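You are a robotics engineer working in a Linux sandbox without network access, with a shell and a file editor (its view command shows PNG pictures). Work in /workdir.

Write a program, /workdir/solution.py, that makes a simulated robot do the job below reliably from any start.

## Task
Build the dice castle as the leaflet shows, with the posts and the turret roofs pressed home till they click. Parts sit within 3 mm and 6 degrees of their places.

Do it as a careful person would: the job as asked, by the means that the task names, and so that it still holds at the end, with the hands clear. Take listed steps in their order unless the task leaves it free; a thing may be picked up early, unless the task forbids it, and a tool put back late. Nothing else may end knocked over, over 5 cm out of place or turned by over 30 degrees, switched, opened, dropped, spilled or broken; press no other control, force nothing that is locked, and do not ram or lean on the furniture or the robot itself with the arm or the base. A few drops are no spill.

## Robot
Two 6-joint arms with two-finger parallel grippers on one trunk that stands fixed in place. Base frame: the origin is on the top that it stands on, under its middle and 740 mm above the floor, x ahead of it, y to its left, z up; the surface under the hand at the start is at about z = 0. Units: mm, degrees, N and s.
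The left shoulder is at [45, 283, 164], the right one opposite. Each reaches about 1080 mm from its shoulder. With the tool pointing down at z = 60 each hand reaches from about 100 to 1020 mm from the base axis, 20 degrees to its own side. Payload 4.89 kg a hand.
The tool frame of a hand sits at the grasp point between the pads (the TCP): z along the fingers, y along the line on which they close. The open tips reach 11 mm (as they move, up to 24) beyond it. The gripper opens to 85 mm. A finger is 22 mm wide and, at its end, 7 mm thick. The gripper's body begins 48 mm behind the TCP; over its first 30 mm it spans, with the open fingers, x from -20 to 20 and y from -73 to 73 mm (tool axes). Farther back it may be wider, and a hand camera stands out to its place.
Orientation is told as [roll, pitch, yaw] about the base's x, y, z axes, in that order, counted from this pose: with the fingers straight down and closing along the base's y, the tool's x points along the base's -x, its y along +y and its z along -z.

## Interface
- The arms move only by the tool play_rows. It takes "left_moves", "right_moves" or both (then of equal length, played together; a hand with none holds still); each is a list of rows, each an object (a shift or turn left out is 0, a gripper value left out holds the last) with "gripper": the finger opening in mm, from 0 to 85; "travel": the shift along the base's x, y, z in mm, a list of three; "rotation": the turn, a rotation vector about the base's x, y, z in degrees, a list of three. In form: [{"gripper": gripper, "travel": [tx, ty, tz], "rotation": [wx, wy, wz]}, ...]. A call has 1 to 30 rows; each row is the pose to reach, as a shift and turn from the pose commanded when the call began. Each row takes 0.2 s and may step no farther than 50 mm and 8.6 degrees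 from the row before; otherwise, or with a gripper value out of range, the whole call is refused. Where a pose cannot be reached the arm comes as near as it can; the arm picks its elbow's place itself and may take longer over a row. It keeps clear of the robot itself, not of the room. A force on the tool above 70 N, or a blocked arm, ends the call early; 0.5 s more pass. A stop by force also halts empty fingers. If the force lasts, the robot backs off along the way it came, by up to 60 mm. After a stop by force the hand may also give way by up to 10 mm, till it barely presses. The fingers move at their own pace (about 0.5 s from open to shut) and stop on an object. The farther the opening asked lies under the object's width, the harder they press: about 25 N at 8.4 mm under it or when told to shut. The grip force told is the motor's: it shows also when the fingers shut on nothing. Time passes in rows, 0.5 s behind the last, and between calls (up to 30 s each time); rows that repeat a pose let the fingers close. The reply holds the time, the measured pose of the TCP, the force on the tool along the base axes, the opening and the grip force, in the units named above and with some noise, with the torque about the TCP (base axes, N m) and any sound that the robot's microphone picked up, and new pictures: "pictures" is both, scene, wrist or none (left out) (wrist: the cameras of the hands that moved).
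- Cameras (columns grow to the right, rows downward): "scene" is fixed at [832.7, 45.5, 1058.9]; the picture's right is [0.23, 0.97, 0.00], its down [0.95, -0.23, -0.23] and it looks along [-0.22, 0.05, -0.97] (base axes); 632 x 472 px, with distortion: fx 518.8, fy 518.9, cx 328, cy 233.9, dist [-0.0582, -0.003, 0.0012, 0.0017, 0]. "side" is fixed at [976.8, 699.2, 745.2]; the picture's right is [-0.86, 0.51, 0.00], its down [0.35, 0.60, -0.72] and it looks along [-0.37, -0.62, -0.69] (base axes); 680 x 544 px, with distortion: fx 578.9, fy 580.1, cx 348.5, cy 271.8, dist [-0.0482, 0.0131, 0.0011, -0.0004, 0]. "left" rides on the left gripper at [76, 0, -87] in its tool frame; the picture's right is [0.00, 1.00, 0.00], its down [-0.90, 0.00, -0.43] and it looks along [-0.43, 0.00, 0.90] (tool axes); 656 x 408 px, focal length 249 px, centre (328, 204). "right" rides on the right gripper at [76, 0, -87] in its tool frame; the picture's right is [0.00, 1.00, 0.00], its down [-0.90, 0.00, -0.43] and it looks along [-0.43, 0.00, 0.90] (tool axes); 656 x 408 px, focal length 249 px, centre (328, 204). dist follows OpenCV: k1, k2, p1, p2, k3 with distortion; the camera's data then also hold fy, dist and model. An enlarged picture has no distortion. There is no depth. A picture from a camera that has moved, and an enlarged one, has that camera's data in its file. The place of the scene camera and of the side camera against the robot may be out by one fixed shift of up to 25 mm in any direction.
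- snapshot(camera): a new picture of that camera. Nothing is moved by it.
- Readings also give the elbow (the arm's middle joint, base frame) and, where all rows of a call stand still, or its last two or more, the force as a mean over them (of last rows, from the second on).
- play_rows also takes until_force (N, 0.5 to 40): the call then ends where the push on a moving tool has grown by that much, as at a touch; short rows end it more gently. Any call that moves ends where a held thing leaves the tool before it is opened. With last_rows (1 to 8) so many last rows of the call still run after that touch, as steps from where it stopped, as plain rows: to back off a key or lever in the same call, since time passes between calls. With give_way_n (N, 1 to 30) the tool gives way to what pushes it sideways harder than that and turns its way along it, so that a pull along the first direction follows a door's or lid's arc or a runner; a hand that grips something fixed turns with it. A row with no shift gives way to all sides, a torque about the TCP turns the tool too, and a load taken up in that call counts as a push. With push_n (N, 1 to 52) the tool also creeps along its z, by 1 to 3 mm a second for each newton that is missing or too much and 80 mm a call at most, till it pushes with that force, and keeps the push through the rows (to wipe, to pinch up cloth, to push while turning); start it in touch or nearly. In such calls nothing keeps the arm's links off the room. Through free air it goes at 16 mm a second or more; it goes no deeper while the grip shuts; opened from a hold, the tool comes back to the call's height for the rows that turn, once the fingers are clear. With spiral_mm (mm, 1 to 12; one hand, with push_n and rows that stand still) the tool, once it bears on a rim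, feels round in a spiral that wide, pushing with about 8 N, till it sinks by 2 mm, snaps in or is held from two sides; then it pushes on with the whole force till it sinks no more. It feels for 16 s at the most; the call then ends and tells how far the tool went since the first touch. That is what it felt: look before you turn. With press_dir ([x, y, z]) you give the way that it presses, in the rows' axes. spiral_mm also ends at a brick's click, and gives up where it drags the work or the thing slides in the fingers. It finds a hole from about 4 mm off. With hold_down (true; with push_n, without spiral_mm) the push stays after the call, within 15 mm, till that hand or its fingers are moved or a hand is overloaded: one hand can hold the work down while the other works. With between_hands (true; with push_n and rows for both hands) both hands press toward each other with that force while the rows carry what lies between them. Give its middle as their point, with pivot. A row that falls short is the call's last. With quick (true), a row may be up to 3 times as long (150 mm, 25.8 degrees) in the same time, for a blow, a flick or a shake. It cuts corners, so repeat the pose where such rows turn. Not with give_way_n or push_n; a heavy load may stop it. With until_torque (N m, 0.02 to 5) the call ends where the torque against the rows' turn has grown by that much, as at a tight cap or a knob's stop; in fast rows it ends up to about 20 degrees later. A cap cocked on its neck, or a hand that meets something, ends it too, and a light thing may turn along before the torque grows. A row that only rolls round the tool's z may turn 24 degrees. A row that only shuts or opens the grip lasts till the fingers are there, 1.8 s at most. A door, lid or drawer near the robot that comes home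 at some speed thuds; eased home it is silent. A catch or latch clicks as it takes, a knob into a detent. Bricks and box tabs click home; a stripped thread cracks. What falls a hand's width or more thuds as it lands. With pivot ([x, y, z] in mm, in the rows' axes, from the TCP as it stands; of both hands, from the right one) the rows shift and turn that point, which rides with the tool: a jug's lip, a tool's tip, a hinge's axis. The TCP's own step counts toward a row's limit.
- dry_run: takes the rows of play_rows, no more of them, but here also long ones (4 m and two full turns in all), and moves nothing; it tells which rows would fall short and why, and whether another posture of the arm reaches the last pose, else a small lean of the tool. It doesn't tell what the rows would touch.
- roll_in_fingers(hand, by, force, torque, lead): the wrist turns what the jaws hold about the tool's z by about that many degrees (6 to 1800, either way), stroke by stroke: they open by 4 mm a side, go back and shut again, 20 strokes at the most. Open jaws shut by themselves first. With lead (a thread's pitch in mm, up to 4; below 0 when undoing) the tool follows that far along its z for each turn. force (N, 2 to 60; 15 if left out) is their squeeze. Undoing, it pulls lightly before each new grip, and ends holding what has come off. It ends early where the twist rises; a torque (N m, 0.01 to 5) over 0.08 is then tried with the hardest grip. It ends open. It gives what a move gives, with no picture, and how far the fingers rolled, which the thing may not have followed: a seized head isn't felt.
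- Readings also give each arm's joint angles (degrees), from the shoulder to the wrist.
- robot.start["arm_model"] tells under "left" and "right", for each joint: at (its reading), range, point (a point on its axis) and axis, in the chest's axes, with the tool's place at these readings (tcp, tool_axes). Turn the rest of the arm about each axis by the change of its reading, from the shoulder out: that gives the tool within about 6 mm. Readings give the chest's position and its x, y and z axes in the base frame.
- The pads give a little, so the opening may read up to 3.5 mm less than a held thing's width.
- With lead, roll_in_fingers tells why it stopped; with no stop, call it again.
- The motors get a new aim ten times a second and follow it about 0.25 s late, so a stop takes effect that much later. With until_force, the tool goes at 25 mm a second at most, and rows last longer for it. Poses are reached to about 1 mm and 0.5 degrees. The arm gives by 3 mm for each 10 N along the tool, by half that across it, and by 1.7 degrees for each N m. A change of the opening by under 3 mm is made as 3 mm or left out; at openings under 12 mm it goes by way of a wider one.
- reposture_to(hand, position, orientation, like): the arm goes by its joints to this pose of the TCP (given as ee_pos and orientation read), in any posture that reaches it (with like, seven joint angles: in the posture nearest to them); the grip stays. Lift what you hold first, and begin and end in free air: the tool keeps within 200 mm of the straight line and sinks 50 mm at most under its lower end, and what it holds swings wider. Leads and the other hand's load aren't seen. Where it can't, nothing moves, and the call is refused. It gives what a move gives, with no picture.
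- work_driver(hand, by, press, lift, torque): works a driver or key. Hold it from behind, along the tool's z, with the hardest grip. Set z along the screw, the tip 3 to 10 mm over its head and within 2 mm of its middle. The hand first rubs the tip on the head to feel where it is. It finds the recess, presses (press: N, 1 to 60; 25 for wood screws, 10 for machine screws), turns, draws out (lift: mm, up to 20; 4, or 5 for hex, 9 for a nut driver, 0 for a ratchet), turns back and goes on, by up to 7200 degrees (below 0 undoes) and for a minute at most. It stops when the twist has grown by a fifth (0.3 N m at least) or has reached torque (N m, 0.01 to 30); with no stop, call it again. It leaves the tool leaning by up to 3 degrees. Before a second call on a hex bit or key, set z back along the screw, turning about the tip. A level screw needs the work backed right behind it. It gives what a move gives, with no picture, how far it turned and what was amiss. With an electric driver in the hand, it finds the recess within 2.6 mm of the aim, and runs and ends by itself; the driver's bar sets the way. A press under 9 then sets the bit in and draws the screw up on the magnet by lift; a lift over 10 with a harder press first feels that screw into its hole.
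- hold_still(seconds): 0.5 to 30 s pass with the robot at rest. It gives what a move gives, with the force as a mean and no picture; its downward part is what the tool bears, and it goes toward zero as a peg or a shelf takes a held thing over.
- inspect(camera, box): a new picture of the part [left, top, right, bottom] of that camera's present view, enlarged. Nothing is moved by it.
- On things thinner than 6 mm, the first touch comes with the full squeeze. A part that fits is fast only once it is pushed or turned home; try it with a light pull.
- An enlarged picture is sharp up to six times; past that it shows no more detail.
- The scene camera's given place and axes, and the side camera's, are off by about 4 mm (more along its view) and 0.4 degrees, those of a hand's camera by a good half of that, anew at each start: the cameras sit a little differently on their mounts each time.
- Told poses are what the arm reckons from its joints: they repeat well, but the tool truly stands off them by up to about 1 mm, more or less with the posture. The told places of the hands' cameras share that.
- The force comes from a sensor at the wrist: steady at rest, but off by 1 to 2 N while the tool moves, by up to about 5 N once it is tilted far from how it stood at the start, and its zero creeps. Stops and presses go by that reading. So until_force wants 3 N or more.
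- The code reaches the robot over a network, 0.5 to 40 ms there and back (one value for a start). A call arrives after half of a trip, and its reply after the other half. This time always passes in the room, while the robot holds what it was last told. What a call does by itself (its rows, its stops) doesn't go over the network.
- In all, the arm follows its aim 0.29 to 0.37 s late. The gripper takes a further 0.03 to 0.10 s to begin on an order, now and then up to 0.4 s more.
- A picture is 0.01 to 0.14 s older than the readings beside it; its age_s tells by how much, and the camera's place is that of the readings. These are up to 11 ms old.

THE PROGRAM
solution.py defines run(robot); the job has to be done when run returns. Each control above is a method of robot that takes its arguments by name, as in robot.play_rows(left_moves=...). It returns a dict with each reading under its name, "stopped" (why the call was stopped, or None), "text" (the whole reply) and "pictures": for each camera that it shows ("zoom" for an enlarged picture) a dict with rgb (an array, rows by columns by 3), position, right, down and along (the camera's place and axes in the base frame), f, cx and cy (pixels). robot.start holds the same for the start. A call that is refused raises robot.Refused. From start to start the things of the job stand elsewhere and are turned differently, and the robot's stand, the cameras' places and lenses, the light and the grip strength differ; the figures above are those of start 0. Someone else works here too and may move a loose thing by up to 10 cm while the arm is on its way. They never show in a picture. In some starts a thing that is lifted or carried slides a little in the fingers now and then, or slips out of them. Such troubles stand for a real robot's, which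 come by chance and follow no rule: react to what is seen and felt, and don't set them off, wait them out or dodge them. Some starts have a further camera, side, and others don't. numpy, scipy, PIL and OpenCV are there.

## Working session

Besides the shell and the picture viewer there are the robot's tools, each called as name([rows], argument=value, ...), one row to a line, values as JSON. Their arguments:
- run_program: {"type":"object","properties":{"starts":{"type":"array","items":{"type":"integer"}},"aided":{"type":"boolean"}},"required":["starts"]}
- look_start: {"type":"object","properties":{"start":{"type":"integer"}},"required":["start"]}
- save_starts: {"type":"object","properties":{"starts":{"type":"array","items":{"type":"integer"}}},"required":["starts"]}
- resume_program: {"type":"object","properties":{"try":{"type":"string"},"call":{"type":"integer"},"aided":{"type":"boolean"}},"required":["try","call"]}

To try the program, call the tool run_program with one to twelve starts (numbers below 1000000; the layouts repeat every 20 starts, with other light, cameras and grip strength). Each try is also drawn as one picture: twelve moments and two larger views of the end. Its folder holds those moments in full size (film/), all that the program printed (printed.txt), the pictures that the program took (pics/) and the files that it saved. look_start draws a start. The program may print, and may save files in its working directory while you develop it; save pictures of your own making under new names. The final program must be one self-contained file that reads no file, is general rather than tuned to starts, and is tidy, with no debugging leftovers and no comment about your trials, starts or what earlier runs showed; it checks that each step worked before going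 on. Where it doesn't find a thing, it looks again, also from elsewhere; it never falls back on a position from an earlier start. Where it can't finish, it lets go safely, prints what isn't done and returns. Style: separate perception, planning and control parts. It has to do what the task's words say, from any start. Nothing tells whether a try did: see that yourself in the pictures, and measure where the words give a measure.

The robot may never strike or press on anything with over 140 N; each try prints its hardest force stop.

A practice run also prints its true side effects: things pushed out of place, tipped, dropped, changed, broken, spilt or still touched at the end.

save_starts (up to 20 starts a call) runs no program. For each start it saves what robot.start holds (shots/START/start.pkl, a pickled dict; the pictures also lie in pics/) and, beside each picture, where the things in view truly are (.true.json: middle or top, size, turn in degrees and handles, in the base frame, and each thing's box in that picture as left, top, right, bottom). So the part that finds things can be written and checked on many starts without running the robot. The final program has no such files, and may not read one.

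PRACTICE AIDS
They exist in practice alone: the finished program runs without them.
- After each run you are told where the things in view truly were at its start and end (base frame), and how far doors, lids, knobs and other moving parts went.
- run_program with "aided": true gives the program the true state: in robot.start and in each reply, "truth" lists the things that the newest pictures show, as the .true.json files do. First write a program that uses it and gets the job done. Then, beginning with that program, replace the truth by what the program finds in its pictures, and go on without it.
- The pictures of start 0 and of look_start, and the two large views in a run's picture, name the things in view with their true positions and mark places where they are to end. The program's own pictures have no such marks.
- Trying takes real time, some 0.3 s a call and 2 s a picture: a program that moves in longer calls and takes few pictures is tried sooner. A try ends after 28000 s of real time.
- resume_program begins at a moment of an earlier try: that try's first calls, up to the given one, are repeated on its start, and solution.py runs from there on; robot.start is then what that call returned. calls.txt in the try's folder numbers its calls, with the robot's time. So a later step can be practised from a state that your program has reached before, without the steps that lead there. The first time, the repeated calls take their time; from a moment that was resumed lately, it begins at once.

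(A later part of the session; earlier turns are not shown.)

```bash
cd /workdir; grep -E "STEP|DROP|plan |PRINT|search " runs/039_start85/log.txt | cut -c1-190 | sed -n 1,75p
```

```text
[  117] STEP 0 ramp
[  146]   search ramp 3 views -> [ 614.9 -264.4    7. ] rpy[-0.2 -0.1 -0. ] tilt 0 s0.61 truth-model [ 0.1 -0.7 -1. ] tilt 0 turn None (9s)
[  146]   plan ramp [ 614.9 -264.4    7. ] rpy[-0.2 -0.1 -0. ] truth-model [ 0.1 -0.7 -1. ] tilt 0 turn None 0.3 r15w50>r15
[  159] DROP ramp [ 622.2 -215.6  166.6] rpy[-0.1  0.  -0.2]
[  161] PRINT Setback: the ramp isn't where it was
[  170]   search ramp 3 views -> [ 614.3 -264.4    6.5] rpy[ 0.2 -0.2 -2.5] tilt 0 s0.74 truth-model [-0.2 -1.5 -0.5] tilt 0 turn None (2s)
[  171]    saved search 3
[  193]   search ramp 3 views -> [ 614.2 -264.8    7.2] rpy[ 0.2  0.8 -2.7] tilt 1 s0.66 truth-model [-0.5 -1.1 -1.2] tilt 0 turn None (10s)
[  193]    saved search 4
[  193]   plan ramp [ 614.2 -264.8    7.2] rpy[ 0.2  0.8 -2.7] truth-model [-0.5 -1.1 -1.2] tilt 0 turn None 0.2 r1w50>r0
[  222] STEP 1 post
[  222]   plan post [ 499.8 -289.2   16. ] rpy[ 0.   0.  -0.4] truth-model [ 0.2 -0.8 -0. ] tilt 0 turn None 0.0 r0w16>r0
[  232] DROP post [ 545.1 -169.1  185. ] rpy[ 0.  -0.1 -0.1]
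[  234] PRINT Setback: the post isn't where it was
[  252]   search post 3 views -> [ 511.3 -266.3   16.1] rpy[-0.2  0.2  1.9] tilt 0 s0.79 truth-model [ 0.5 -0.9 -0.1] tilt 0 turn None (6s)
[  252]    saved search 15
[  252]   plan post [499.8 -94.4  16. ] rpy[ 0.  -0.  -1.1] truth-model [ 0.2 -0.6 -0. ] tilt 0 turn None 0.0 l0w16>l0
[  295] STEP 2 post
[  295]   plan post [ 499.4 -157.2   16. ] rpy[-0.  0. 55.] truth-model [ 0.6 -2.8  0. ] tilt 0 turn None 0.1 r0w16>r0
[  300] PRINT Setback: the post isn't where it was
[  317]   search post 3 views -> [ 501.2 -156.2    7.7] rpy[ 0.2  0.1 29.5] tilt 0 s0.67 truth-model [-1.3 -3.7  8.3] tilt 0 turn None (6s)
[  317]    saved search 26
[  329]   search post 3 views -> [ 500.  -159.4   16.4] rpy[-0.  -0.   0.2] tilt 0 s0.82 truth-model [ 0.1 -0.6 -0.4] tilt 0 turn None (0s)
[  329]    saved search 27
[  329]   plan post [ 500.  -159.4   16. ] rpy[-0.  -0.   0.2] truth-model [ 0.  -0.6 -0. ] tilt 0 turn None 0.0 l0w16>l0
[  365] STEP 3 post
[  381]   search post 3 views -> [ 512.2 -266.    16.2] rpy[  -0.1   -0.  -178.3] tilt 0 s0.69 truth-model [-0.2 -1.  -0.2] tilt 0 turn None (6s)
[  381]    saved search 37
[  381]   plan post [ 512.2 -266.    16.2] rpy[  -0.1   -0.  -178.3] truth-model [-0.2 -1.  -0.2] tilt 0 turn None 0.1 r0w16>r0
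[  392] DROP post [ 581.1 -159.6  189.5] rpy[ 0.2  0.  -0.2]
[  393] PRINT Setback: the post isn't where it was
[  410]   search post 3 views -> [ 526.1 -226.6   11.1] rpy[ -89.6   28.1 -172.3] tilt 90 s0.52 truth-model [  6.7 -37.9   2.6] tilt 90 turn None (10s)
[  410]    saved search 41
[  410]   plan post [ 500.  -223.2   16. ] rpy[  0.    0.  -11.3] truth-model [-0.  -1.8  0. ] tilt 0 turn None 0.0 l0w16>l0
[  442] PRINT Setback: the base isn't where it was
[  490] STEP 4 post
[  505]   search post 3 views -> [ 625.5 -269.4    9.6] rpy[-10.8  73.4 116.4] tilt 74 s0.40 truth-model [ 11.7  -4.4 -11.1] tilt 90 turn None (4s)
[  505]    saved search 53
[  519]   search post 3 views -> [ 583.  -181.4   14.7] rpy[ 54.   89.9 -12.6] tilt 90 s0.78 truth-model [ 0.1 -0.2 -0.8] tilt 90 turn None (1s)
[  519]    saved search 56
[  532]   search post 3 views -> [ 582.9 -180.8   15. ] rpy[ -91.8   89.1 -158.5] tilt 90 s0.79 truth-model [ 0.3 -0.7 -0.9] tilt 90 turn None (1s)
[  532]    saved search 59
[  533]   plan post [ 582.9 -180.8   15. ] rpy[ -91.8   89.1 -158.5] truth-model [ 0.3 -0.7 -0.9] tilt 90 turn None 2.7 r45w16>r45
[  578] STEP 5 plain wall
[  578]   plan plain wall [500.1 275.    6. ] rpy[-0.   0.  -0.1] truth-model [26.9 50.   0. ] tilt 4 turn None 0.0 r0w3>r0
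[  583] PRINT Setback: the plain wall isn't where it was
[  596]   search plain wall 3 views -> [529.2 325.1   6.2] rpy[ 0.4 -3.2  1.3] tilt 3 s0.88 truth-model [ 0.6  0.3 -0.2] tilt 4 turn None (2s)
[  596]    saved search 72
[  596]   plan plain wall [529.2 325.1   6. ] rpy[ 0.  -0.   1.4] truth-model [-2.2 -0.1  0. ] tilt 4 turn None 0.0 l0w3>l0
[  634] STEP 6 gate wall
[  634]   plan gate wall [499.6 176.    6. ] rpy[ 0.   0.  -0.6] truth-model [29.4 50.   0. ] tilt 4 turn None 0.0 l0w3>l0
[  641] PRINT Setback: the gate wall isn't where it was
[  652]   search gate wall 3 views -> [531.3 225.5   6.3] rpy[-0.5 -3.2  1.8] tilt 3 s0.79 truth-model [ 0.4  0.2 -0.3] tilt 4 turn None (1s)
[  652]    saved search 87
[  652]   plan gate wall [531.3 225.5   6. ] rpy[0.  0.  1.8] truth-model [-2.3  0.5  0. ] tilt 4 turn None 0.0 l0w3>l0
[  661] DROP gate wall [530.8 224.  153.1] rpy[-0.1  0.3  1. ]
[  663] PRINT Setback: the gate wall isn't where it was
[  684]   search gate wall 3 views -> [530.9 227.2  10.5] rpy[  -7.6   -2.7 -177.9] tilt 8 s0.72 truth-model [ 0.5 -0.7 -1. ] tilt 7 turn None (11s)
[  684]    saved search 89
[  710]   search gate wall 3 views -> [531.7 226.1  10.2] rpy[6.6 2.4 1.6] tilt 7 s0.84 truth-model [ 0.1 -0.4 -0.9] tilt 7 turn None (9s)
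[  710]    saved search 90
[  710]   plan gate wall [531.7 226.1  10.2] rpy[6.6 2.4 1.6] truth-model [ 0.1 -0.4 -0.9] tilt 7 turn None 0.2 l9w3>l15
[  782] STEP 7 window wall
[  783]   plan window wall [530.3 360.    6. ] rpy[ 0.   0.  90.1] truth-model [26.7 48.  -0.5] tilt 4 turn None 0.0 l0w3>l0
[  786] PRINT Setback: the window wall isn't where it was
[  814]   search window wall 3 views -> [548.2 474.7   8.3] rpy[ 3.9 -5.4 92.4] tilt 7 s0.66 truth-model [ 3.8 -1.6 -2.4] tilt 4 turn None (18s)
[  814]    saved search 121
[  814]   plan window wall [530. 421.   6.] rpy[ 0.  -0.  89.8] truth-model [ 27.  -13.   -0.5] tilt 4 turn None 0.0 l0w3>l0
[  825] PRINT Setback: the window wall isn't where it was
[  833]   search window wall 3 views -> [557.3 410.2   6.4] rpy[-0.  -2.9 90.9] tilt 3 s0.81 truth-model [-0.4  0.6 -0.9] tilt 4 turn None (1s)
[  834]    saved search 123
[  857]   search window wall 3 views -> [555.1 472.4   6.9] rpy[ 0.2 -4.1 91.9] tilt 4 s0.67 truth-model [ 0.6 -0.5 -1.3] tilt 4 turn None (12s)
[  857]    saved search 124
[  857]   plan window wall [555.1 472.4   6.9] rpy[ 0.2 -4.1 91.9] truth-model [ 0.6 -0.5 -1.3] tilt 4 turn None 0.2 l4w3>l0
[  896] STEP 8 window wall
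```

View /workdir/runs/039_start85/film.png

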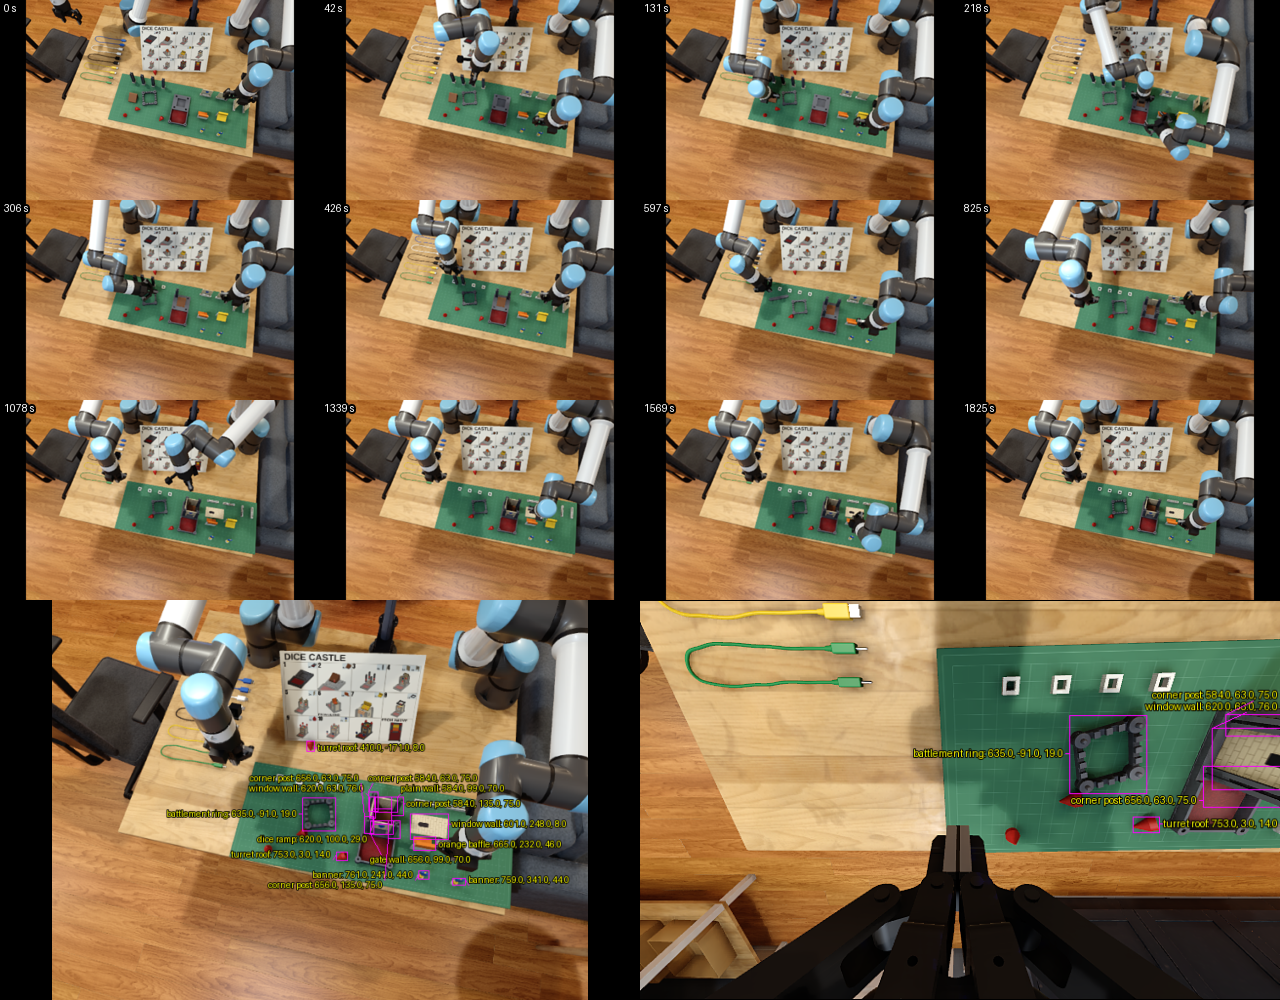

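```bash
cd /workdir; grep -E "STEP|DROP|plan |PRINT|search | at " runs/039_start85/log.txt | grep -v saved | cut -c1-190 | sed -n '/STEP 8/,$p' | head -40; echo; sed -n '/PRINT Setback: the post isn/,$p' runs/039_start85/log.txt | sed -n '/\[  41[0-9]\]/,/\[  49[0-9]\]/p' | cut -c1-170 | head -40
```

```text
[  896] STEP 8 window wall
[  896]   plan window wall [557.3 410.2   6. ] rpy[ 0.  -0.  90.9] truth-model [-0.3 -2.2 -0.5] tilt 4 turn None 0.0 l0w3>l0
[  906] DROP window wall [617.5 219.3 169.3] rpy[ 0.1  0.1 90.9]
[  908] PRINT Setback: the window wall isn't where it was
[  908]    at check_load < play < _play < grip < _play < follow < travel < insert < mount < _mount < persist
[  920]   search window wall 3 views -> [598.8 303.4   9.2] rpy[-155.3   89.7  117. ] tilt 90 s0.85 truth-model [-0.1  0.  -0.9] tilt 90 turn None (2s)
[  932]   search window wall 3 views -> [598.5 303.5   8.3] rpy[ 58.9  89.6 -28.8] tilt 90 s0.81 truth-model [ 0.3 -0.  -0.5] tilt 90 turn None (2s)
[  933]   plan window wall [598.5 303.5   8.3] rpy[ 58.9  89.6 -28.8] truth-model [ 0.3 -0.  -0.5] tilt 90 turn None NONE
[  933] PRINT Setback: the window wall isn't where it was
[  933]    at make_room < fetch < mount < _mount < persist
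[  945]   search window wall 3 views -> [599.1 303.6   8.9] rpy[85.4 89.1 -2.5] tilt 90 s0.90 truth-model [-0.1 -0.1 -0.9] tilt 90 turn None (3s)
[  962]   search window wall 3 views -> [599.2 303.4   7.8] rpy[ 71.8  89.2 -16.2] tilt 90 s0.80 truth-model [-0.2  0.1 -0.1] tilt 90 turn None (3s)
[  963]   plan window wall [599.2 303.4   7.8] rpy[ 71.8  89.2 -16.2] truth-model [-0.2  0.1 -0.1] tilt 90 turn None NONE
[  964] PRINT Setback: the window wall isn't where it was
[  964]    at make_room < fetch < mount < _mount < persist
[  978]   search window wall 3 views -> [598.6 303.2   8.4] rpy[ -54.2   89.9 -141.7] tilt 90 s0.90 truth-model [ 0.   0.2 -0.5] tilt 90 turn None (2s)
[  990]   search window wall 3 views -> [599.1 303.5   9.3] rpy[-112.4   89.1  159.8] tilt 90 s0.75 truth-model [-0.2  0.  -1. ] tilt 90 turn None (2s)
[  991]   plan window wall [599.1 303.5   9.3] rpy[-112.4   89.1  159.8] truth-model [-0.2  0.  -1. ] tilt 90 turn None NONE
[  992] PRINT Setback: the window wall isn't where it was
[  992]    at make_room < fetch < mount < _mount < persist
[ 1004]   search window wall 3 views -> [598.9 303.7   8. ] rpy[ -84.1   89.5 -171.8] tilt 90 s0.88 truth-model [-0.2 -0.2 -0.1] tilt 90 turn None (3s)
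[ 1016]   search window wall 3 views -> [599.2 303.6   8.6] rpy[-124.7   90.   147.6] tilt 90 s0.81 truth-model [-0.3 -0.1 -0.6] tilt 90 turn None (2s)
[ 1017]   plan window wall [599.2 303.6   8.6] rpy[-124.7   90.   147.6] truth-model [-0.3 -0.1 -0.6] tilt 90 turn None NONE
[ 1017] PRINT Setback: the window wall isn't where it was
[ 1017]    at make_room < fetch < mount < _mount < persist
[ 1032]   search window wall 3 views -> [598.9 303.6   8.4] rpy[ -49.3   89.7 -137. ] tilt 90 s0.86 truth-model [-0.1 -0.1 -0.5] tilt 90 turn None (2s)
[ 1047]   search window wall 3 views -> [598.7 303.7   8.8] rpy[87.3 89.1 -0.4] tilt 90 s0.80 truth-model [ 0.1 -0.2 -0.9] tilt 90 turn None (2s)
[ 1048]   plan window wall [598.7 303.7   8.8] rpy[87.3 89.1 -0.4] truth-model [ 0.1 -0.2 -0.9] tilt 90 turn None NONE
[ 1048] PRINT Setback: the window wall isn't where it was
[ 1048]    at make_room < fetch < mount < _mount < persist
[ 1062]   search window wall 3 views -> [598.8 303.8   8.9] rpy[ -69.1   89.9 -156.7] tilt 90 s0.83 truth-model [-0.1 -0.3 -0.9] tilt 90 turn None (3s)
[ 1077]   search window wall 3 views -> [598.6 303.6   8. ] rpy[ 68.6  89.6 -19. ] tilt 90 s0.83 truth-model [ 0.1 -0.1 -0.1] tilt 90 turn None (3s)
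[ 1079]   plan window wall [598.6 303.6   8. ] rpy[ 68.6  89.6 -19. ] truth-model [ 0.1 -0.1 -0.1] tilt 90 turn None NONE
[ 1079] PRINT Setback: the window wall isn't where it was
[ 1079]    at make_room < fetch < mount < _mount < persist
[ 1093]   search window wall 3 views -> [599.1 303.4   9. ] rpy[101.2  88.9  13.5] tilt 90 s0.90 truth-model [-0.2  0.  -0.7] tilt 90 turn None (2s)
[ 1108]   search window wall 3 views -> [599.4 303.5   8. ] rpy[ 74.1  89.3 -13.9] tilt 90 s0.79 truth-model [-0.3 -0.  -0.1] tilt 90 turn None (2s)
[ 1110]   plan window wall [599.4 303.5   8. ] rpy[ 74.1  89.3 -13.9] truth-model [-0.3 -0.  -0.1] tilt 90 turn None NONE
[ 1110] PRINT Setback: the window wall isn't where it was
[ 1110]    at make_room < fetch < mount < _mount < persist

[  410]    fit40 <genexpr> ? v3 sup0.16 d[-0.4 -0.  -0.1  0.   0.  -0.1] sd[0.3 0.4 0.3 0.2 0.2 0.2]
[  410]   search post 3 views -> [ 526.1 -226.6   11.1] rpy[ -89.6   28.1 -172.3] tilt 90 s0.52 truth-model [  6.7 -37.9   2.6] tilt 90 turn None (10s)
[  410]    saved search 41
[  410]   plan post [ 500.  -223.2   16. ] rpy[  0.    0.  -11.3] truth-model [-0.  -1.8  0. ] tilt 0 turn None 0.0 l0w16>l0
[  421]    fit42 grasp post v1 sup0.72 d[ 1.5 -3.7 -0.2  0.1 -0.1  0.6] sd[0.3 0.1 0.4 0.1 0.2 0.9]
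[  423]   #187 t474.6 l {'until_force': 5} pos[501.8, -227.0, 127.8] F[-0.5, 0.3, -0.3] w30.0  
[  436]   #191 t483.6 l {} pos[618.6, -1.7, 167.6] F[0.0, 0.8, -0.6] w16.0 heard: thud, thud 
[  442]    fit43 castle_views base v2 sup0.11 d[ 0.7  1.2 -0.4 -0.   0.  -0.8] sd[0.5 0.3 0.6 0.2 0.2 0.4]
[  442] PRINT Setback: the base isn't where it was
[  442]    at castle_views < sight_load < insert < mount < _mount < persist
[  442] STATE 3a2 call 194 t 489.5
[  461]    fit44 _find_castle base v3 sup0.70 d[ 0.4  0.1  0.3  0.1  0.  -0.1] sd[0.2 0.2 0.3 0.2 0.1 0.1]
[  470]    fit45 castle_views base v2 sup0.78 d[ 0.2 -0.3  0.4 -0.2  0.2  0. ] sd[0.1 0.1 0.2 0.1 0.1 0.1]
[  471]     own sup0.90 d[-0.1 -0.2  0.  -0.   0.1  0.2]
[  471]     own sup0.75 d[-0.7  1.4 -0.3 -0.1 -0.   0.1]
[  471]    fit46 sight_load post v2 sup0.79 d[-3.7 -0.1 -1.6  0.1  1.6  0.6] sd[0.3 0.1 0.3 0.1 0.2 0.7]
[  474]    fit47 castle_views base v2 sup0.75 d[ 0.3 -0.5  0.4 -0.3  0.2 -0. ] sd[0.1 0.1 0.2 0.1 0.1 0.1]
[  474]     own sup0.94 d[-0.1 -0.2 -0.1  0.   0.1  0.2]
[  474]     own sup0.78 d[-0.6  1.6 -0.3 -0.  -0.   0. ]
[  474]    fit48 sight_load post v2 sup0.80 d[-0.   0.3 -0.1  0.   0.2  0.7] sd[0.3 0.1 0.3 0.1 0.2 0.5]
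[  478]   #210 t527.9 l {'until_force': 6} pos[657.3, 63.9, 134.9] F[0.4, -0.1, 1.3] w16.0 stopped in row 13 (left hand): TOUCH 
[  483]   #213 t531.7 l {} pos[657.0, 63.4, 133.8] F[-1.8, -1.4, 18.2] w16.0 heard: snap 
[  489]    fit49 castle_views base v2 sup0.75 d[ 0.3 -0.2  0.5 -0.2  0.1 -0.1] sd[0.1 0.1 0.1 0.1 0.1 0.1]
[  489]     own sup0.95 d[-0.1 -0.2  0.   0.   0.1  0.2]
[  489]     own sup0.81 d[-0.6  1.5 -0.4 -0.  -0.   0.1]
[  490]    fit50 <lambda> post v2 sup0.83 d[-0.1 -0.   0.1  0.2 -0.3 -0.5] sd[0.1 0.1 0.2 0.1 0.1 0.4]
```

```bash
cd /workdir; grep -E "STEP|DROP|plan |PRINT|search | at " runs/039_start82/log.txt | grep -v saved | cut -c1-180 | sed -n '/STEP 5/,/STEP 6/p' | head -70
```

```text
[  380] STEP 5 plain wall
[  380]   plan plain wall [499.9 275.    6. ] rpy[-0.   0.  -0.2] truth-model [2.1 0.  0. ] tilt 2 turn None 0.0 r0w3>r0
[  391] DROP plain wall [499.5 274.8 164.6] rpy[-0.1  0.2 -0.3]
[  392] PRINT Setback: the plain wall isn't where it was
[  392]    at check_load < play < _play < grip < _play < follow < travel < insert < mount < _mount < persist
[  417]   search plain wall 3 views -> [499.7 268.   27.9] rpy[-46.4   0.8  -0. ] tilt 46 s0.85 truth-model [-0.3 -0.3 -0.3] tilt 46 turn None (14s)
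[  441]   search plain wall 3 views -> [499.6 267.9  28. ] rpy[-46.2   0.9   0.5] tilt 46 s0.86 truth-model [ 0.2  0.  -0.5] tilt 46 turn None (11s)
[  444]   plan plain wall [499.6 267.9  28. ] rpy[-46.2   0.9   0.5] truth-model [ 0.2  0.  -0.5] tilt 46 turn None NONE
[  474]   search plain wall 3 views -> None (7s)
[  474] PRINT Setback: the plain wall isn't where it was
[  474]    at examine < choose < fetch < mount < _mount < persist
[  498]   search plain wall 3 views -> [500.9 267.7  28.1] rpy[-46.7   3.5   0.2] tilt 47 s0.86 truth-model [ 0.1 -0.1 -0.3] tilt 46 turn None (13s)
[  522]   search plain wall 3 views -> [501.3 267.8  28.1] rpy[-46.5   2.7  -0.1] tilt 47 s0.84 truth-model [ 0.  -0.  -0.5] tilt 46 turn None (8s)
[  525]   plan plain wall [501.3 267.8  28.1] rpy[-46.5   2.7  -0.1] truth-model [ 0.  -0.  -0.5] tilt 46 turn None NONE
[  556]   search plain wall 3 views -> [501.  268.   27.9] rpy[-46.4   3.2   0.1] tilt 46 s0.80 truth-model [ 0.1 -0.2 -0.3] tilt 46 turn None (8s)
[  576]   search plain wall 3 views -> [501.1 268.5  27.4] rpy[-46.    3.1   0.1] tilt 46 s0.90 truth-model [ 0.  -0.5 -0. ] tilt 46 turn None (8s)
[  579]   plan plain wall [501.1 268.5  27.4] rpy[-46.    3.1   0.1] truth-model [ 0.  -0.5 -0. ] tilt 46 turn None NONE
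[  611]   search plain wall 3 views -> [505.1 341.9  98.1] rpy[-133.7   -3.  -179.8] tilt 134 s0.72 truth-model [-0.4 -1.7 -1.6] tilt 46 turn None (8s)
[  634]   search plain wall 3 views -> [501.  267.8  28. ] rpy[-46.4   3.6   0.3] tilt 46 s0.90 truth-model [ 0.1  0.  -0.5] tilt 46 turn None (8s)
[  637]   plan plain wall [501.  267.8  28. ] rpy[-46.4   3.6   0.3] truth-model [ 0.1  0.  -0.5] tilt 46 turn None NONE
[  668]   search plain wall 3 views -> [501.2 267.9  28. ] rpy[-46.5   3.2   0. ] tilt 47 s0.88 truth-model [-0.1 -0.2 -0.4] tilt 46 turn None (7s)
[  690]   search plain wall 3 views -> [496.4 257.9  30.8] rpy[-39.9  -3.2   0.2] tilt 40 s0.51 truth-model [ 8.9 14.1 -7.1] tilt 46 turn None (8s)
[  710]   search plain wall 3 views -> [504.6 341.4  98. ] rpy[-133.5   -3.2 -179.7] tilt 133 s0.84 truth-model [ 0.1 -1.1 -1.6] tilt 46 turn None (10s)
[  723]   plan plain wall [504.6 341.4  98. ] rpy[-133.5   -3.2 -179.7] truth-model [ 0.1 -1.1 -1.6] tilt 46 turn None NONE
[  757]   search plain wall 3 views -> [508.8 346.9 109.7] rpy[-138.9   -5.5  177.4] tilt 139 s0.45 truth-model [ -0.7 -10.2 -10.1] tilt 46 turn None (10s)
[  781]   search plain wall 3 views -> [501.  267.6  28.1] rpy[-46.5   3.3   0.2] tilt 47 s0.92 truth-model [ 0.1  0.2 -0.4] tilt 46 turn None (9s)
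[  807]   search plain wall 3 views -> [501.3 267.5  27.9] rpy[-46.7   2.9  -0.1] tilt 47 s0.85 truth-model [-0.1  0.1 -0.1] tilt 46 turn None (13s)
[  811]   plan plain wall [501.3 267.5  27.9] rpy[-46.7   2.9  -0.1] truth-model [-0.1  0.1 -0.1] tilt 46 turn None NONE
[  826] PRINT Setback: the plain wall doesn't come to lie as wanted
[  826]    at fetch < mount < _mount < persist
[  842]   search plain wall 3 views -> [501.1 267.8  27.8] rpy[-46.6   3.2  -0.1] tilt 47 s0.85 truth-model [-0.1 -0.1 -0.1] tilt 47 turn None (7s)
[  863]   search plain wall 3 views -> [501.  268.2  28. ] rpy[-46.4   3.3   0. ] tilt 46 s0.91 truth-model [-0.  -0.4 -0.4] tilt 47 turn None (10s)
[  866]   plan plain wall [501.  268.2  28. ] rpy[-46.4   3.3   0. ] truth-model [-0.  -0.4 -0.4] tilt 47 turn None NONE
[  896]   search plain wall 3 views -> [501.1 268.1  27.9] rpy[-46.2   3.4   0.1] tilt 46 s0.86 truth-model [-0.1 -0.2 -0.5] tilt 47 turn None (7s)
[  916]   search plain wall 3 views -> [501.2 267.6  28.4] rpy[-46.4   3.4   0.1] tilt 47 s0.88 truth-model [-0.2  0.2 -0.8] tilt 47 turn None (7s)
[  918]   plan plain wall [501.2 267.6  28.4] rpy[-46.4   3.4   0.1] truth-model [-0.2  0.2 -0.8] tilt 47 turn None NONE
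[  946]   search plain wall 3 views -> [501.3 267.8  28.2] rpy[-46.7   3.2  -0.1] tilt 47 s0.89 truth-model [-0.3 -0.2 -0.5] tilt 47 turn None (8s)
[  969]   search plain wall 3 views -> None (8s)
[  969] PRINT Setback: the plain wall isn't where it was
[  969]    at examine < choose < fetch < mount < _mount < persist
[  991]   search plain wall 3 views -> [501.3 267.1  29.1] rpy[-46.9   3.3   0.2] tilt 47 s0.83 truth-model [-0.2  0.4 -1.2] tilt 47 turn None (12s)
[ 1014]   search plain wall 3 views -> [501.6 267.9  28. ] rpy[-46.5   2.9   0.1] tilt 47 s0.86 truth-model [-0.2 -0.1 -0.4] tilt 47 turn None (9s)
[ 1016]   plan plain wall [501.6 267.9  28. ] rpy[-46.5   2.9   0.1] truth-model [-0.2 -0.1 -0.4] tilt 47 turn None NONE
[ 1046]   search plain wall 3 views -> [501.7 267.4  28.2] rpy[-46.8   3.5   0.3] tilt 47 s0.91 truth-model [-0.6  0.1 -0.4] tilt 47 turn None (9s)
[ 1069]   search plain wall 3 views -> [501.6 267.7  28.4] rpy[-46.9   3.2  -0.1] tilt 47 s0.88 truth-model [-0.6 -0.2 -0.5] tilt 47 turn None (10s)
[ 1071]   plan plain wall [501.6 267.7  28.4] rpy[-46.9   3.2  -0.1] truth-model [-0.6 -0.2 -0.5] tilt 47 turn None NONE
[ 1101]   search plain wall 3 views -> [504.  269.8  26.3] rpy[-39.2  -1.    2.5] tilt 39 s0.53 truth-model [ 2.1  2.7 -3. ] tilt 47 turn None (6s)
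[ 1122]   search plain wall 3 views -> [505.1 341.2  98.2] rpy[-133.5   -3.4 -179.4] tilt 133 s0.85 truth-model [ 0.6 -1.  -1.8] tilt 47 turn None (9s)
[ 1131]   plan plain wall [505.1 341.2  98.2] rpy[-133.5   -3.4 -179.4] truth-model [ 0.6 -1.  -1.8] tilt 47 turn None NONE
[ 1166]   search plain wall 3 views -> [500.2 267.4  28.6] rpy[-47.3  -2.8   0.7] tilt 47 s0.80 truth-model [-0.1 -0.1 -0.5] tilt 47 turn None (12s)
[ 1189]   search plain wall 3 views -> [499.9 267.6  28.4] rpy[-47.3  -3.1   0.1] tilt 47 s0.91 truth-model [-0.1 -0.3 -0.3] tilt 47 turn None (10s)
[ 1192]   plan plain wall [499.9 267.6  28.4] rpy[-47.3  -3.1   0.1] truth-model [-0.1 -0.3 -0.3] tilt 47 turn None NONE
[ 1216]   search plain wall 3 views -> None (5s)
[ 1216] PRINT Setback: the plain wall isn't where it was
[ 1216]    at examine < choose < fetch < mount < _mount < persist
[ 1240]   search plain wall 3 views -> None (11s)
[ 1283]   search plain wall 8 views -> [496.  373.9  56.4] rpy[ -93.2   -0.4 -176.7] tilt 93 s0.74 truth-model [ 0.2 -0.   0.5] tilt 90 turn None (21s)
[ 1303]   search plain wall 3 views -> None (6s)
[ 1303] PRINT Setback: the plain wall isn't where it was
[ 1303]    at examine < choose < fetch < mount < _mount < persist
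[ 1326]   search plain wall 3 views -> [503.5 276.3  46.7] rpy[-82.2   0.4   5.1] tilt 82 s0.59 truth-model [-0.1 -1.6  0.5] tilt 90 turn None (14s)
[ 1349]   search plain wall 3 views -> [501.8 274.   53.9] rpy[-90.5  -0.3   2.9] tilt 91 s0.76 truth-model [-0.3  0.   0.6] tilt 90 turn None (7s)
[ 1350]   plan plain wall [501.8 274.   53.9] rpy[-90.5  -0.3   2.9] truth-model [-0.3  0.   0.6] tilt 90 turn None NONE
[ 1370]   search plain wall 3 views -> [456.  371.    9.1] rpy[126.9  88.9  39.7] tilt 91 s0.76 truth-model [ 0.5 -0.  -0.5] tilt 90 turn None (2s)
[ 1380]   search plain wall 3 views -> [461.  271.1   8.3] rpy[-67.2  89.6  25.8] tilt 90 s0.77 truth-model [ 0.5 -0.  -0.4] tilt 90 turn None (2s)
[ 1381]   plan plain wall [461.  271.1   8.3] rpy[-67.2  89.6  25.8] truth-model [ 0.5 -0.  -0.4] tilt 90 turn None NONE
[ 1381] PRINT Setback: the plain wall isn't where it was
[ 1381]    at make_room < fetch < mount < _mount < persist
[ 1392]   search plain wall 3 views -> [456.  371.    9.7] rpy[-170.9   88.8  101.8] tilt 91 s0.94 truth-model [ 0.7 -0.  -0.7] tilt 90 turn None (2s)
[ 1405]   search plain wall 3 views -> [461.1 270.8   8.3] rpy[-133.1   89.9  -40.4] tilt 90 s0.84 truth-model [ 0.3  0.3 -0.2] tilt 90 turn None (2s)
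```

```bash
cd /workdir; grep -l -E "base isn't where|castle has shifted" runs/*/log.txt runs/*/printed.txt 2>/dev/null; ls runs | wc -l; ls runs/039_start85 | grep -v -E "^fit|^search|^state"; grep -c . runs/039_start85/calls.txt; sed -n 185,194p runs/039_start85/calls.txt | cut -c1-200
```

```text
runs/012_start3/log.txt
runs/012_start5/log.txt
runs/012_start8/log.txt
runs/025_start34/log.txt
runs/039_start85/log.txt
runs/012_start3/printed.txt
runs/012_start5/printed.txt
runs/012_start8/printed.txt
runs/025_start34/printed.txt
runs/037_start80/printed.txt
97
calls.txt
film
film.png
log.txt
pics
printed.txt
solution.py
702
185 470.0 s inspect
186 471.4 s play_rows
187 474.6 s play_rows
188 475.8 s play_rows
189 477.1 s play_rows
190 479.1 s play_rows
191 483.6 s play_rows
192 489.5 s play_rows
193 489.6 s inspect
194 489.6 s inspect
```

```bash
cd /workdir; cat src/f_plan.py
```

```text
# ======================================================================================
# Planning: the arms' kinematics, free room, and routes
# ======================================================================================

class Kinematics:
    """Closed-form model of one six-joint arm; a left arm is handled as a mirrored right one."""

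    def __init__(self, model, chest):
        point, axis = np.array(model["point"]) + chest, np.array(model["axis"])
        self.mirror = np.diag([1.0, np.sign(axis[0][2]), 1.0, 1.0])
        self.foot = apply(self.mirror, point[0])
        self.limits = np.delete(np.array(model["range"]), 2, axis=0)
        across = lambda a, b, along: np.linalg.norm(np.cross(point[a] - point[b], unit(axis[along])))
        self.upper, self.fore, self.neck = across(3, 1, 1), across(4, 3, 1), across(6, 5, 6)
        self.offset = abs((point[5] - point[0]) @ axis[1])
        self.shoulder = abs((point[1] - point[0]) @ axis[1])
        self.tool = abs((np.array(model["tcp"]) + chest - point[5]) @ axis[6])

    def joints(self, pose):
        """Joint angles for a tool pose with the elbow up, or None where it is out of reach."""
        pose = self.mirror @ pose @ np.diag([1.0, self.mirror[1, 1], 1.0, 1.0])
        x_tool, z_tool = pose[:3, 0], pose[:3, 2]
        wrist = pose[:3, 3] - self.tool * z_tool - self.foot
        radius = np.hypot(wrist[0], wrist[1])
        if radius <= self.offset:
            return None
        pan = np.arctan2(wrist[1], wrist[0]) - np.arcsin(self.offset / radius)
        out, inward = np.array([np.cos(pan), np.sin(pan), 0]), np.array([-np.sin(pan), np.cos(pan), 0])
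        swing = np.arccos(np.clip(z_tool @ inward, -1, 1))
        neck = unit(np.cross(z_tool, inward))
        knuckle = wrist - self.neck * neck
        reach, height = knuckle @ out, knuckle[2]
        bend = (reach ** 2 + height ** 2 - self.upper ** 2 - self.fore ** 2) / (2 * self.upper * self.fore)
        if abs(bend) >= 1:
            return None
        elbow = np.arccos(bend)
        lift = np.arctan2(reach, height) - np.arctan2(self.fore * np.sin(elbow), self.upper + self.fore * bend)
        pitch = lift + elbow - np.arctan2(-neck[2], neck @ out)
        roll = np.arctan2(x_tool @ np.cross(neck, z_tool), -x_tool @ neck)
        angles = np.degrees([pan, lift, elbow, pitch, swing, roll])
        angles[3] = (angles[3] - self.limits[3, 0]) % 360 + self.limits[3, 0]
        return angles

    def chain(self, angles):
        """The tool pose and the corners of the arm's links, from the shoulder to the wrist."""
        pan, lift, elbow, pitch, swing, roll = np.radians(angles)
        out, inward = np.array([np.cos(pan), np.sin(pan), 0]), np.array([-np.sin(pan), np.cos(pan), 0])
        lean = lambda angle: out * np.sin(angle) + Z * np.cos(angle)
        neck = lean(lift + elbow - pitch + np.pi / 2)
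        bend = self.foot + self.upper * lean(lift)
        knuckle = bend + self.fore * lean(lift + elbow)
        wrist = knuckle + self.offset * inward + self.neck * neck
        z_tool = inward * np.cos(swing) + np.cross(inward, neck) * np.sin(swing)
        x_tool = np.cross(neck, z_tool) * np.sin(roll) - neck * np.cos(roll)
        pose = frame(wrist + self.tool * z_tool, np.column_stack([x_tool, np.cross(z_tool, x_tool), z_tool]))
        corners = [self.foot + self.shoulder * inward, bend + self.shoulder * inward, bend, knuckle,
                   knuckle + self.offset * inward, wrist]
        return self.mirror @ pose @ np.diag([1.0, self.mirror[1, 1], 1.0, 1.0]), apply(self.mirror, corners)

    def reach(self, pose):
        """Joint angles for a pose that keeps well off the limits and singularities, else None."""
        angles = self.joints(pose)
        if angles is None or np.any(angles < self.limits[:, 0] + 5) or np.any(angles > self.limits[:, 1] - 5):
            return None
        return angles if angles[2] > 22 and 18 < angles[4] < 162 else None

    def leg(self, start, end):
        """The joint angles for each share of a move: in a straight line if it is a pure lift, else joint by joint."""
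        first, last = self.chain(start)[0], self.chain(end)[0]
        if np.allclose(first[:2], last[:2], atol=1e-3):
            return lambda share: self.joints(blend(first, last, share))
        return lambda share: start + share * (end - start)

    def between(self, corners, step):
        """Joint angles along a route, about a step apart."""
        return [angles for start, end in zip(corners, corners[1:])
                for angles in map(self.leg(start, end), np.linspace(0, 1, int(stride(start, end) / step) + 2))]


@functools.lru_cache(maxsize=None)
def rod_shape(length, radius):
    return Shape([lathe([(radius, -0.8 * radius), (radius, length + 0.8 * radius)], sides=8)])


def fingertip(opening):
    """How far the finger tips reach beyond the TCP."""
    return float(np.sqrt(57.5 ** 2 - (opening / 2 - 5.7) ** 2) - 33)


@functools.lru_cache(maxsize=None)
def hand_shape(opening, with_camera=True):
    half, tip = opening / 2, fingertip(opening)
    solids = [box((-20, 20), (-74, 74), (-100, -48)), lathe([(41, -300), (41, -97)], sides=12)]
    if with_camera:
        solids.append(box((36, 103), (-17, 17), (-137, -81)))
    for side in (-1, 1):
        across = lambda inner, outer: (side * inner, side * outer)
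        solids += [box((-11, 11), across(half, half + 7.5), (tip - 37.5, tip)),
                   box((-9, 9), across(half + 7, half + 14), (tip - 40, tip - 6)),
                   box((-14.5, 14.5), across(half + 2, half + 34), (tip - 54, tip - 36)),
                   box((-20, 20), across(half + 2, half / 2 + 55), (-52, tip - 48))]
    return Shape(solids, skin_step=10)


class Body:
    """An arm at some joint angles: its links as rows of balls, its hand, and the thing in it (posed in the tool)."""

    BALLS = block_diag(*(np.linspace((1, 0), (0, 1), count) for count in (3, 7, 7, 3, 11, 4, 4, 2)))
    UPPER_ARM, WRIST = np.s_[:17], np.s_[31:]

    def __init__(self, kinematics, angles, opening, load=None):
        self.kinematics, self.angles, self.opening, self.load = kinematics, angles, opening, load
        self.tool, (shoulder, upper, elbow, fore, knuckle, wrist) = kinematics.chain(angles)
        inward, middle = unit(elbow - upper), (shoulder + upper) / 2
        self.links = np.array([         # both ends of each, with the radii there
            [(*shoulder + 50 * inward, 62), (*shoulder - 22 * inward, 62)], [(*shoulder, 46), (*middle, 46)],
            [(*middle, 46), (*upper + 30 * inward, 64)], [(*upper - 22 * inward, 60), (*elbow, 60)],
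            [(*elbow, 46), (*fore, 46)], [(*fore + 20 * inward, 44), (*knuckle, 44)],
            [(*knuckle + 22 * unit(knuckle - wrist), 44), (*wrist, 44)],
            [(*wrist, 44), (*wrist - 20 * self.tool[:3, 2], 44)]])
        balls = self.BALLS @ self.links.reshape(-1, 4)
        self.centres, self.radii = balls[:, :3], balls[:, 3]
        self.solids = [(hand_shape(round(opening)), self.tool)]
        if load:
            self.solids.append((load.shape, self.tool @ load.pose))

    def at(self, pose):
        """The same arm with its tool at that pose, or None where it can't reach."""
        angles = self.kinematics.reach(pose)
        return None if angles is None else self.bent(angles)

    def bent(self, angles):
        return Body(self.kinematics, angles, self.opening, self.load)

    def holding(self, opening, load=None):
        return Body(self.kinematics, self.angles, opening, load)

    def skin(self):
        return np.vstack([apply(pose, shape.skin) for shape, pose in self.solids])

    @property
    def lowest(self):
        return min(apply(pose, shape.vertices)[:, 2].min() for shape, pose in self.solids)

    def screens(self, own_camera=False):
        """The arm as (shape, pose) pairs that stand in a camera's way."""
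        rods = [(rod_shape(round(float(np.linalg.norm(end - start))), radius), shift(*start) @ align(Z, end - start))
                for (start, end), radius in zip(self.links[:, :, :3], self.links[:, 0, 3])]
        return [(hand_shape(round(self.opening), not own_camera), self.tool)] + rods

    def gap_to(self, other, cap):
        """The free distance to the other arm; links keep farther apart than hands."""
        radii = self.radii.copy()
        radii[self.UPPER_ARM] = 66
        links = np.min(cdist(self.centres, other.centres) - radii[:, None] - radii)
        if links > 400:
            return cap
        hands = [np.min(cdist(a.skin[::3], b.centres) - radii) for a, b in ((self, other), (other, self))]
        tips = [shape.clearance(apply(inverse(pose), other.skin), cap + 5) for shape, pose in self.solids]
        return min(links - 30, min(hands) - 20, min(tips) - 5)


class Room:
    """What an arm has to keep clear of: the table, the things on it, and the other arm."""

    CLUTTER = 16        # the height of flat things that may lie about the mat

    def __init__(self, mat, leaflet, things, tower, other=None):
        self.mat, self.other = mat, other
        self.tower = np.vstack([apply(thing.pose, thing.shape.skin) for thing in tower] + [np.empty((0, 3))])
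        self.board = apply(leaflet.pose, leaflet.shape.skin) if leaflet else np.full((1, 3), 1e4)
        self.points = np.vstack([apply(thing.pose, thing.shape.skin) for thing in things] + [self.board])
        self.tree, self.board_tree = cKDTree(self.points), cKDTree(self.board)

    def gap_of(self, shape, pose, cap):
        """The free distance (at most cap) between a posed shape and the table or anything on it."""
        corners = apply(pose, shape.vertices)
        low, high = corners.min(axis=0) - cap, corners.max(axis=0) + cap
        gap = min(cap, np.min(corners[:, 2] - self.mat.height(corners)) + 0.7) if low[2] < MAT_THICKNESS else cap
        near = self.points[np.all((self.points > low) & (self.points < high), axis=1)]
        return shape.clearance(apply(inverse(pose), near), gap) if gap > 0 else gap

    def gap(self, body, cap):
        """The free distance (at most cap) round an arm, less the extra room that its links need."""
        centres, radii = body.centres[body.UPPER_ARM.stop:], body.radii[body.UPPER_ARM.stop:]
        distances = self.tree.query(centres, distance_upper_bound=80 + cap)[0]
        distances = np.minimum(distances, centres[:, 2] - MAT_THICKNESS)
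        corners, own = body.solids[0][0].vertices, np.s_[:body.WRIST.start + 3]
        hand = apply(body.tool, corners)
        gap = min(cap, np.min(distances - radii) - 10, np.min(cdist(hand, body.centres[own]) - body.radii[own]),
                  hand[corners[:, 2] < -80, 2].min() - self.CLUTTER)
        for shape, pose in body.solids:
            gap = self.gap_of(shape, pose, gap) if gap > 0 else gap
        return min(gap, body.gap_to(self.other, gap)) if self.other and gap > 0 else gap

    def brush(self, body):
        """How far the upper arm comes into the room that it should leave to the leaflet."""
        distances = self.board_tree.query(body.centres[body.UPPER_ARM], distance_upper_bound=100)[0]
        return max(0.0, np.max(body.radii[body.UPPER_ARM] + 8 - distances))

    def crowding(self, body):
        """How far the hand comes into the room that it should leave to the tower, whose catches pop at a touch."""
        shape, pose = body.solids[0]
        return 8 - shape.clearance(apply(inverse(pose), self.tower), 8)

    def route(self, body, goal):
        """Joint angles to go through, from where the arm is to the goal pose; None if no way is found."""
        end = body.at(goal)
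        return end and Passage(self, body, end).route()


JOINT_LEVERS = np.radians([600, 550, 450, 250, 200, 90])    # about how far the hand moves for a degree of each


def stride(start, end):
    """Roughly how far the hand and the links move between two sets of joint angles."""
    return float(np.abs(end - start) @ JOINT_LEVERS)


class Passage:
    """The search for a way between two postures.

    A way keeps a margin, or near its ends what the ends have. Away from them it leads over the top of everything,
    since things may have been moved since they were seen.
    """

    MARGIN, HEIGHTS = 14, (165, 205, 270, 340)

    def __init__(self, room, start, end):
        self.room, self.ends, self.kinematics = room, (start, end), start.kinematics
        self.gaps = [room.gap(body, self.MARGIN) for body in self.ends]
        self.lows = [body.lowest for body in self.ends]
        self.brush = max(map(room.brush, self.ends))

    def is_free(self, angles):
        body = self.ends[0].bent(angles)
        offsets = [body.tool[:3, 3] - end.tool[:3, 3] for end in self.ends]
        need = min(gap + 0.12 * max(np.linalg.norm(offset) - 40, 0) for gap, offset in zip(self.gaps, offsets))
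        floor = min(low - 15 + 1.5 * max(np.hypot(*offset[:2]) - 40, 0) for low, offset in zip(self.lows, offsets))
        return (body.lowest >= min(floor, 135) and self.room.brush(body) <= self.brush + 3
                and self.room.gap(body, self.MARGIN) >= min(need, self.MARGIN) - 1.5)

    def passable(self, corners):
        return all(map(self.is_free, np.random.default_rng(0).permutation(self.kinematics.between(corners, 16))))

    def lifts(self, index):
        """Ways straight up from one end, to each of the heights, as far as they are free."""
        body, ways = self.ends[index], []
        for height in self.HEIGHTS:
            top = self.kinematics.reach(shift(z=max(height - self.lows[index], 0)) @ body.tool)
            is_open = top is not None and self.passable([ways[-1][-1] if ways else body.angles, top])
            ways.append([body.angles, top] if is_open else ways[-1] if ways else [body.angles])
        return ways

    def route(self):
        start, end = self.ends
        if np.hypot(*(end.tool - start.tool)[:2, 3]) < 80 and self.passable([start.angles, end.angles]):
            return [start.angles, end.angles]
        trees = [self.lifts(0), self.lifts(1)]
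        for out, back in zip(*trees):
            if self.passable([out[-1], back[-1]]):
                return out + back[::-1]
        return self._explore([tree + [[body.angles]] for tree, body in zip(trees, self.ends)])

    def _explore(self, trees):
        """Grows a tree of free ways from each end, toward random postures and toward each other, till they meet."""
        dice, (start, end) = np.random.default_rng(0), self.ends
        for attempt in range(500):
            target = dice.normal(start.angles + dice.uniform() * (end.angles - start.angles), (14, 16, 18, 30, 30, 50))
            target = self.kinematics.reach(self.kinematics.chain(target)[0])
            if target is not None:
                first = self._grow(trees[attempt % 2], target)
                second = self._grow(trees[1 - attempt % 2], first[-1])
                if np.allclose(first[-1], second[-1]):
                    return self._shortened((first + second[-2::-1])[::1 - 2 * (attempt % 2)])
        return None

    def _grow(self, tree, target):
        way = min(tree, key=lambda way: stride(way[-1], target))
        free = list(itertools.takewhile(self.is_free, self.kinematics.between([way[-1], target], 16)[1:]))
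        if free:
            tree.append(way := way + free[-1:])
        return way

    def _shortened(self, corners):
        for index in range(len(corners) - 1, 1, -1):
            if self.passable([corners[0], corners[index]]):
                return corners[:1] + self._shortened(corners[index:])
        return corners[:1] + self._shortened(corners[1:]) if len(corners) > 2 else corners


def keeps_off(body, others, gap):
    return all(body.gap_to(other, gap) >= gap for other in others)


def parking_places(body, room):
    """Free postures high over an arm's own end of the mat, the nearest first."""
    side = np.sign(body.centres[0, 1])
    places = [body.at(shift(*room.mat.spot(x, side * y, z)) @ HAND_DOWN)
              for x, y, z in itertools.product((-0.8, 0, 0.8), (0.55, 0.8, 1.05, 1.3), (270, 350))]
    places = sorted(filter(None, places), key=lambda place: stride(body.angles, place.angles))
    return (place for place in places if room.brush(place) == 0 and room.gap(place, 30) >= 30)
```

```bash
cd /workdir; cat runs/037_start80/printed.txt; echo ----; grep -B6 -A6 -E "base isn't where|castle has shifted" runs/025_start34/log.txt | cut -c1-170 | head -40; echo; for s in 3 5 8; do grep -E "base isn't where|castle has shifted" runs/012_start$s/log.txt | head -3; done
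```

```text
Setback: the plain wall isn't where it was
Setback: the gate wall isn't where it was
Setback: the right arm was stopped: stopped in row 1 (right hand): the held thing left the tool; the commanded pose is now the measured one
Setback: the roof isn't where it was
Setback: the roof isn't where it was
Setback: the roof isn't seen in the fingers
Setback: the roof isn't seen in the fingers
Setback: the roof isn't seen in the fingers
Setback: the roof isn't seen in the fingers
Setback: the castle has shifted
Setback: the roof doesn't go back to where it was
Setback: the roof isn't seen in the fingers
Setback: the roof isn't seen in the fingers
Setback: the roof isn't seen in the fingers
Setback: the roof isn't seen in the fingers
Setback: the roof isn't where it was
The castle is built.
----
[ 2500] STATE 10 call 1784 t 2855.8
[ 2500] STEP 10 yellow baffle
[ 2500]   plan yellow baffle [616.5 285.1  68.3] rpy[ 0.1  0.8 -0.5] truth-model [-0.8  0.  -0.4] tilt 4 turn None 0.0 l1w10>l0
[ 2502]    fit166 grasp yellow baffle v1 sup0.79 d[-0.2  0.6 -0.4 -0.   2.3  0.6] sd[0.  0.1 0.3 0.2 0.1 0.1]
[ 2504]   #1788 t2864.5 l {'until_force': 5} pos[617.3, 286.0, 87.8] F[-0.3, -0.7, -0.3] w27.9  
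[ 2518]    fit167 castle_views base v2 sup0.65 d[ 3.  -0.3  1.  -0.1 -0.1  0.1] sd[0.1 0.1 0.1 0.1 0.1 0.1]
[ 2519] PRINT Setback: the castle has shifted
[ 2519]    at castle_views < sight_load < insert < mount < _mount < persist
[ 2519] STATE 10a1 call 1795 t 2881.0
[ 2529]    fit168 castle_views base v2 sup0.67 d[-0.   0.3  1.2 -0.1 -0.1 -0. ] sd[0.1 0.1 0.1 0.1 0.1 0.1]
[ 2529]    fit169 castle_views post v1 sup0.63 d[ 0.3 -0.  -0.4 -0.  -0.1  0. ] sd[0.1 0.1 0.4 0.2 0.2 0.1]
[ 2529]    fit170 castle_views post v1 sup0.79 d[-0.2  0.  -0.2 -0.1 -0.   0. ] sd[0.4 0.1 0.3 0.1 0.2 0.1]
[ 2529]    fit171 sight_load yellow baffle v2 sup0.84 d[ 0.5 -1.4 -0.9 -0.1 -0.4 -0. ] sd[0.1 0.1 0.1 0.1 0.1 0.1]

[  429] PRINT Setback: the castle has shifted
[  849] PRINT Setback: the castle has shifted
[  708] PRINT Setback: the castle has shifted
[  712] PRINT Setback: the castle has shifted
[  715] PRINT Setback: the castle has shifted
```

```bash
cd /workdir; for f in runs/0[23]*_start*/log.txt; do n=$(grep -c "isn't where it was" $f); if [ $n -gt 0 ] && ! grep -q DROP $f; then echo "== $f"; grep -A4 "PRINT.*isn't where it was" $f | grep -E "PRINT|   at " | cut -c9-110 | paste - - | sed 's/PRINT Setback: //; s/isn.t where it was//; s/\[ *[0-9]*\]//' | cut -c1-100 | head -4; fi; done | head -120
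```

```text
== runs/022_start22/log.txt
the ramp 	   at grasp < take < fetch < mount < _mount < persist
== runs/022_start23/log.txt
the post 	   at check_load < play < follow < travel < insert < mount < _mount < persist
== runs/023_start40/log.txt
the plain wall 	   at examine < choose < fetch < mount < _mount < persist
the plain wall 	   at examine < choose < fetch < mount < _mount < persist
the plain wall 	   at examine < choose < fetch < mount < _mount < persist
== runs/023_start44/log.txt
the gate wall 	   at examine < choose < fetch < mount < _mount < persist
the gate wall 	   at examine < choose < fetch < mount < _mount < persist
the gate wall 	   at make_room < fetch < mount < _mount < persist
the gate wall 	   at examine < choose < fetch < mount < _mount < persist
== runs/023_start51/log.txt
the gate wall 	   at examine < choose < fetch < mount < _mount < persist
the gate wall 	   at examine < choose < fetch < mount < _mount < persist
the gate wall 	   at examine < choose < fetch < mount < _mount < persist
the gate wall 	   at make_room < fetch < mount < _mount < persist
== runs/023_start53/log.txt
the gate wall 	   at examine < choose < fetch < mount < _mount < persist
the gate wall 	   at examine < choose < fetch < mount < _mount < persist
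the gate wall 	   at make_room < fetch < mount < _mount < persist
the gate wall 	   at examine < choose < fetch < mount < _mount < persist
== runs/024_start30/log.txt
the plain wall 	   at check_load < play < follow < travel < insert < mount < _mount < persist
== runs/024_start40/log.txt
the roof 	   at grasp < take < fetch < mount < _mount < persist
== runs/024_start44/log.txt
the roof 	   at check_load < play < follow < travel < insert < mount < _mount < persist
== runs/026_start34/log.txt
the post 	   at examine < choose < fetch < mount < _mount < persist
the post 	   at examine < choose < fetch < mount < _mount < persist
the post 	   at examine < choose < fetch < mount < _mount < persist
the post 	   at examine < choose < fetch < mount < _mount < persist
== runs/031_start57/log.txt
the roof 	   at check_load < play < feel < set_down < fetch < mount < _mount < persist
== runs/031_start60/log.txt
the window wall 	   at check_load < play < line < take < fetch < mount < _mount < persist
the roof 	   at check_load < play < follow < travel < set_down < fetch < mount < _mount < persist
== runs/035_start65/log.txt
the yellow baffle 	   at check_load < play < follow < travel < insert < mount < _mount < persist
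== runs/035_start67/log.txt
the roof 	   at grasp < take < fetch < mount < _mount < persist
== runs/036_start68/log.txt
the ramp 	   at check_load < play < follow < travel < insert < mount < _mount < persist
the roof 	   at check_load < play < follow < travel < set_down < fetch < mount < _mount < persist
== runs/038_start75/log.txt
the roof 	   at check_load < play < follow < travel < insert < mount < _mount < persist
== runs/038_start80/log.txt
the banner 	   at check_load < play < line < take < fetch < mount < _mount < persist
the left arm was stopped: stopped in row 1 (left hand): the held thing left the tool; t	
```

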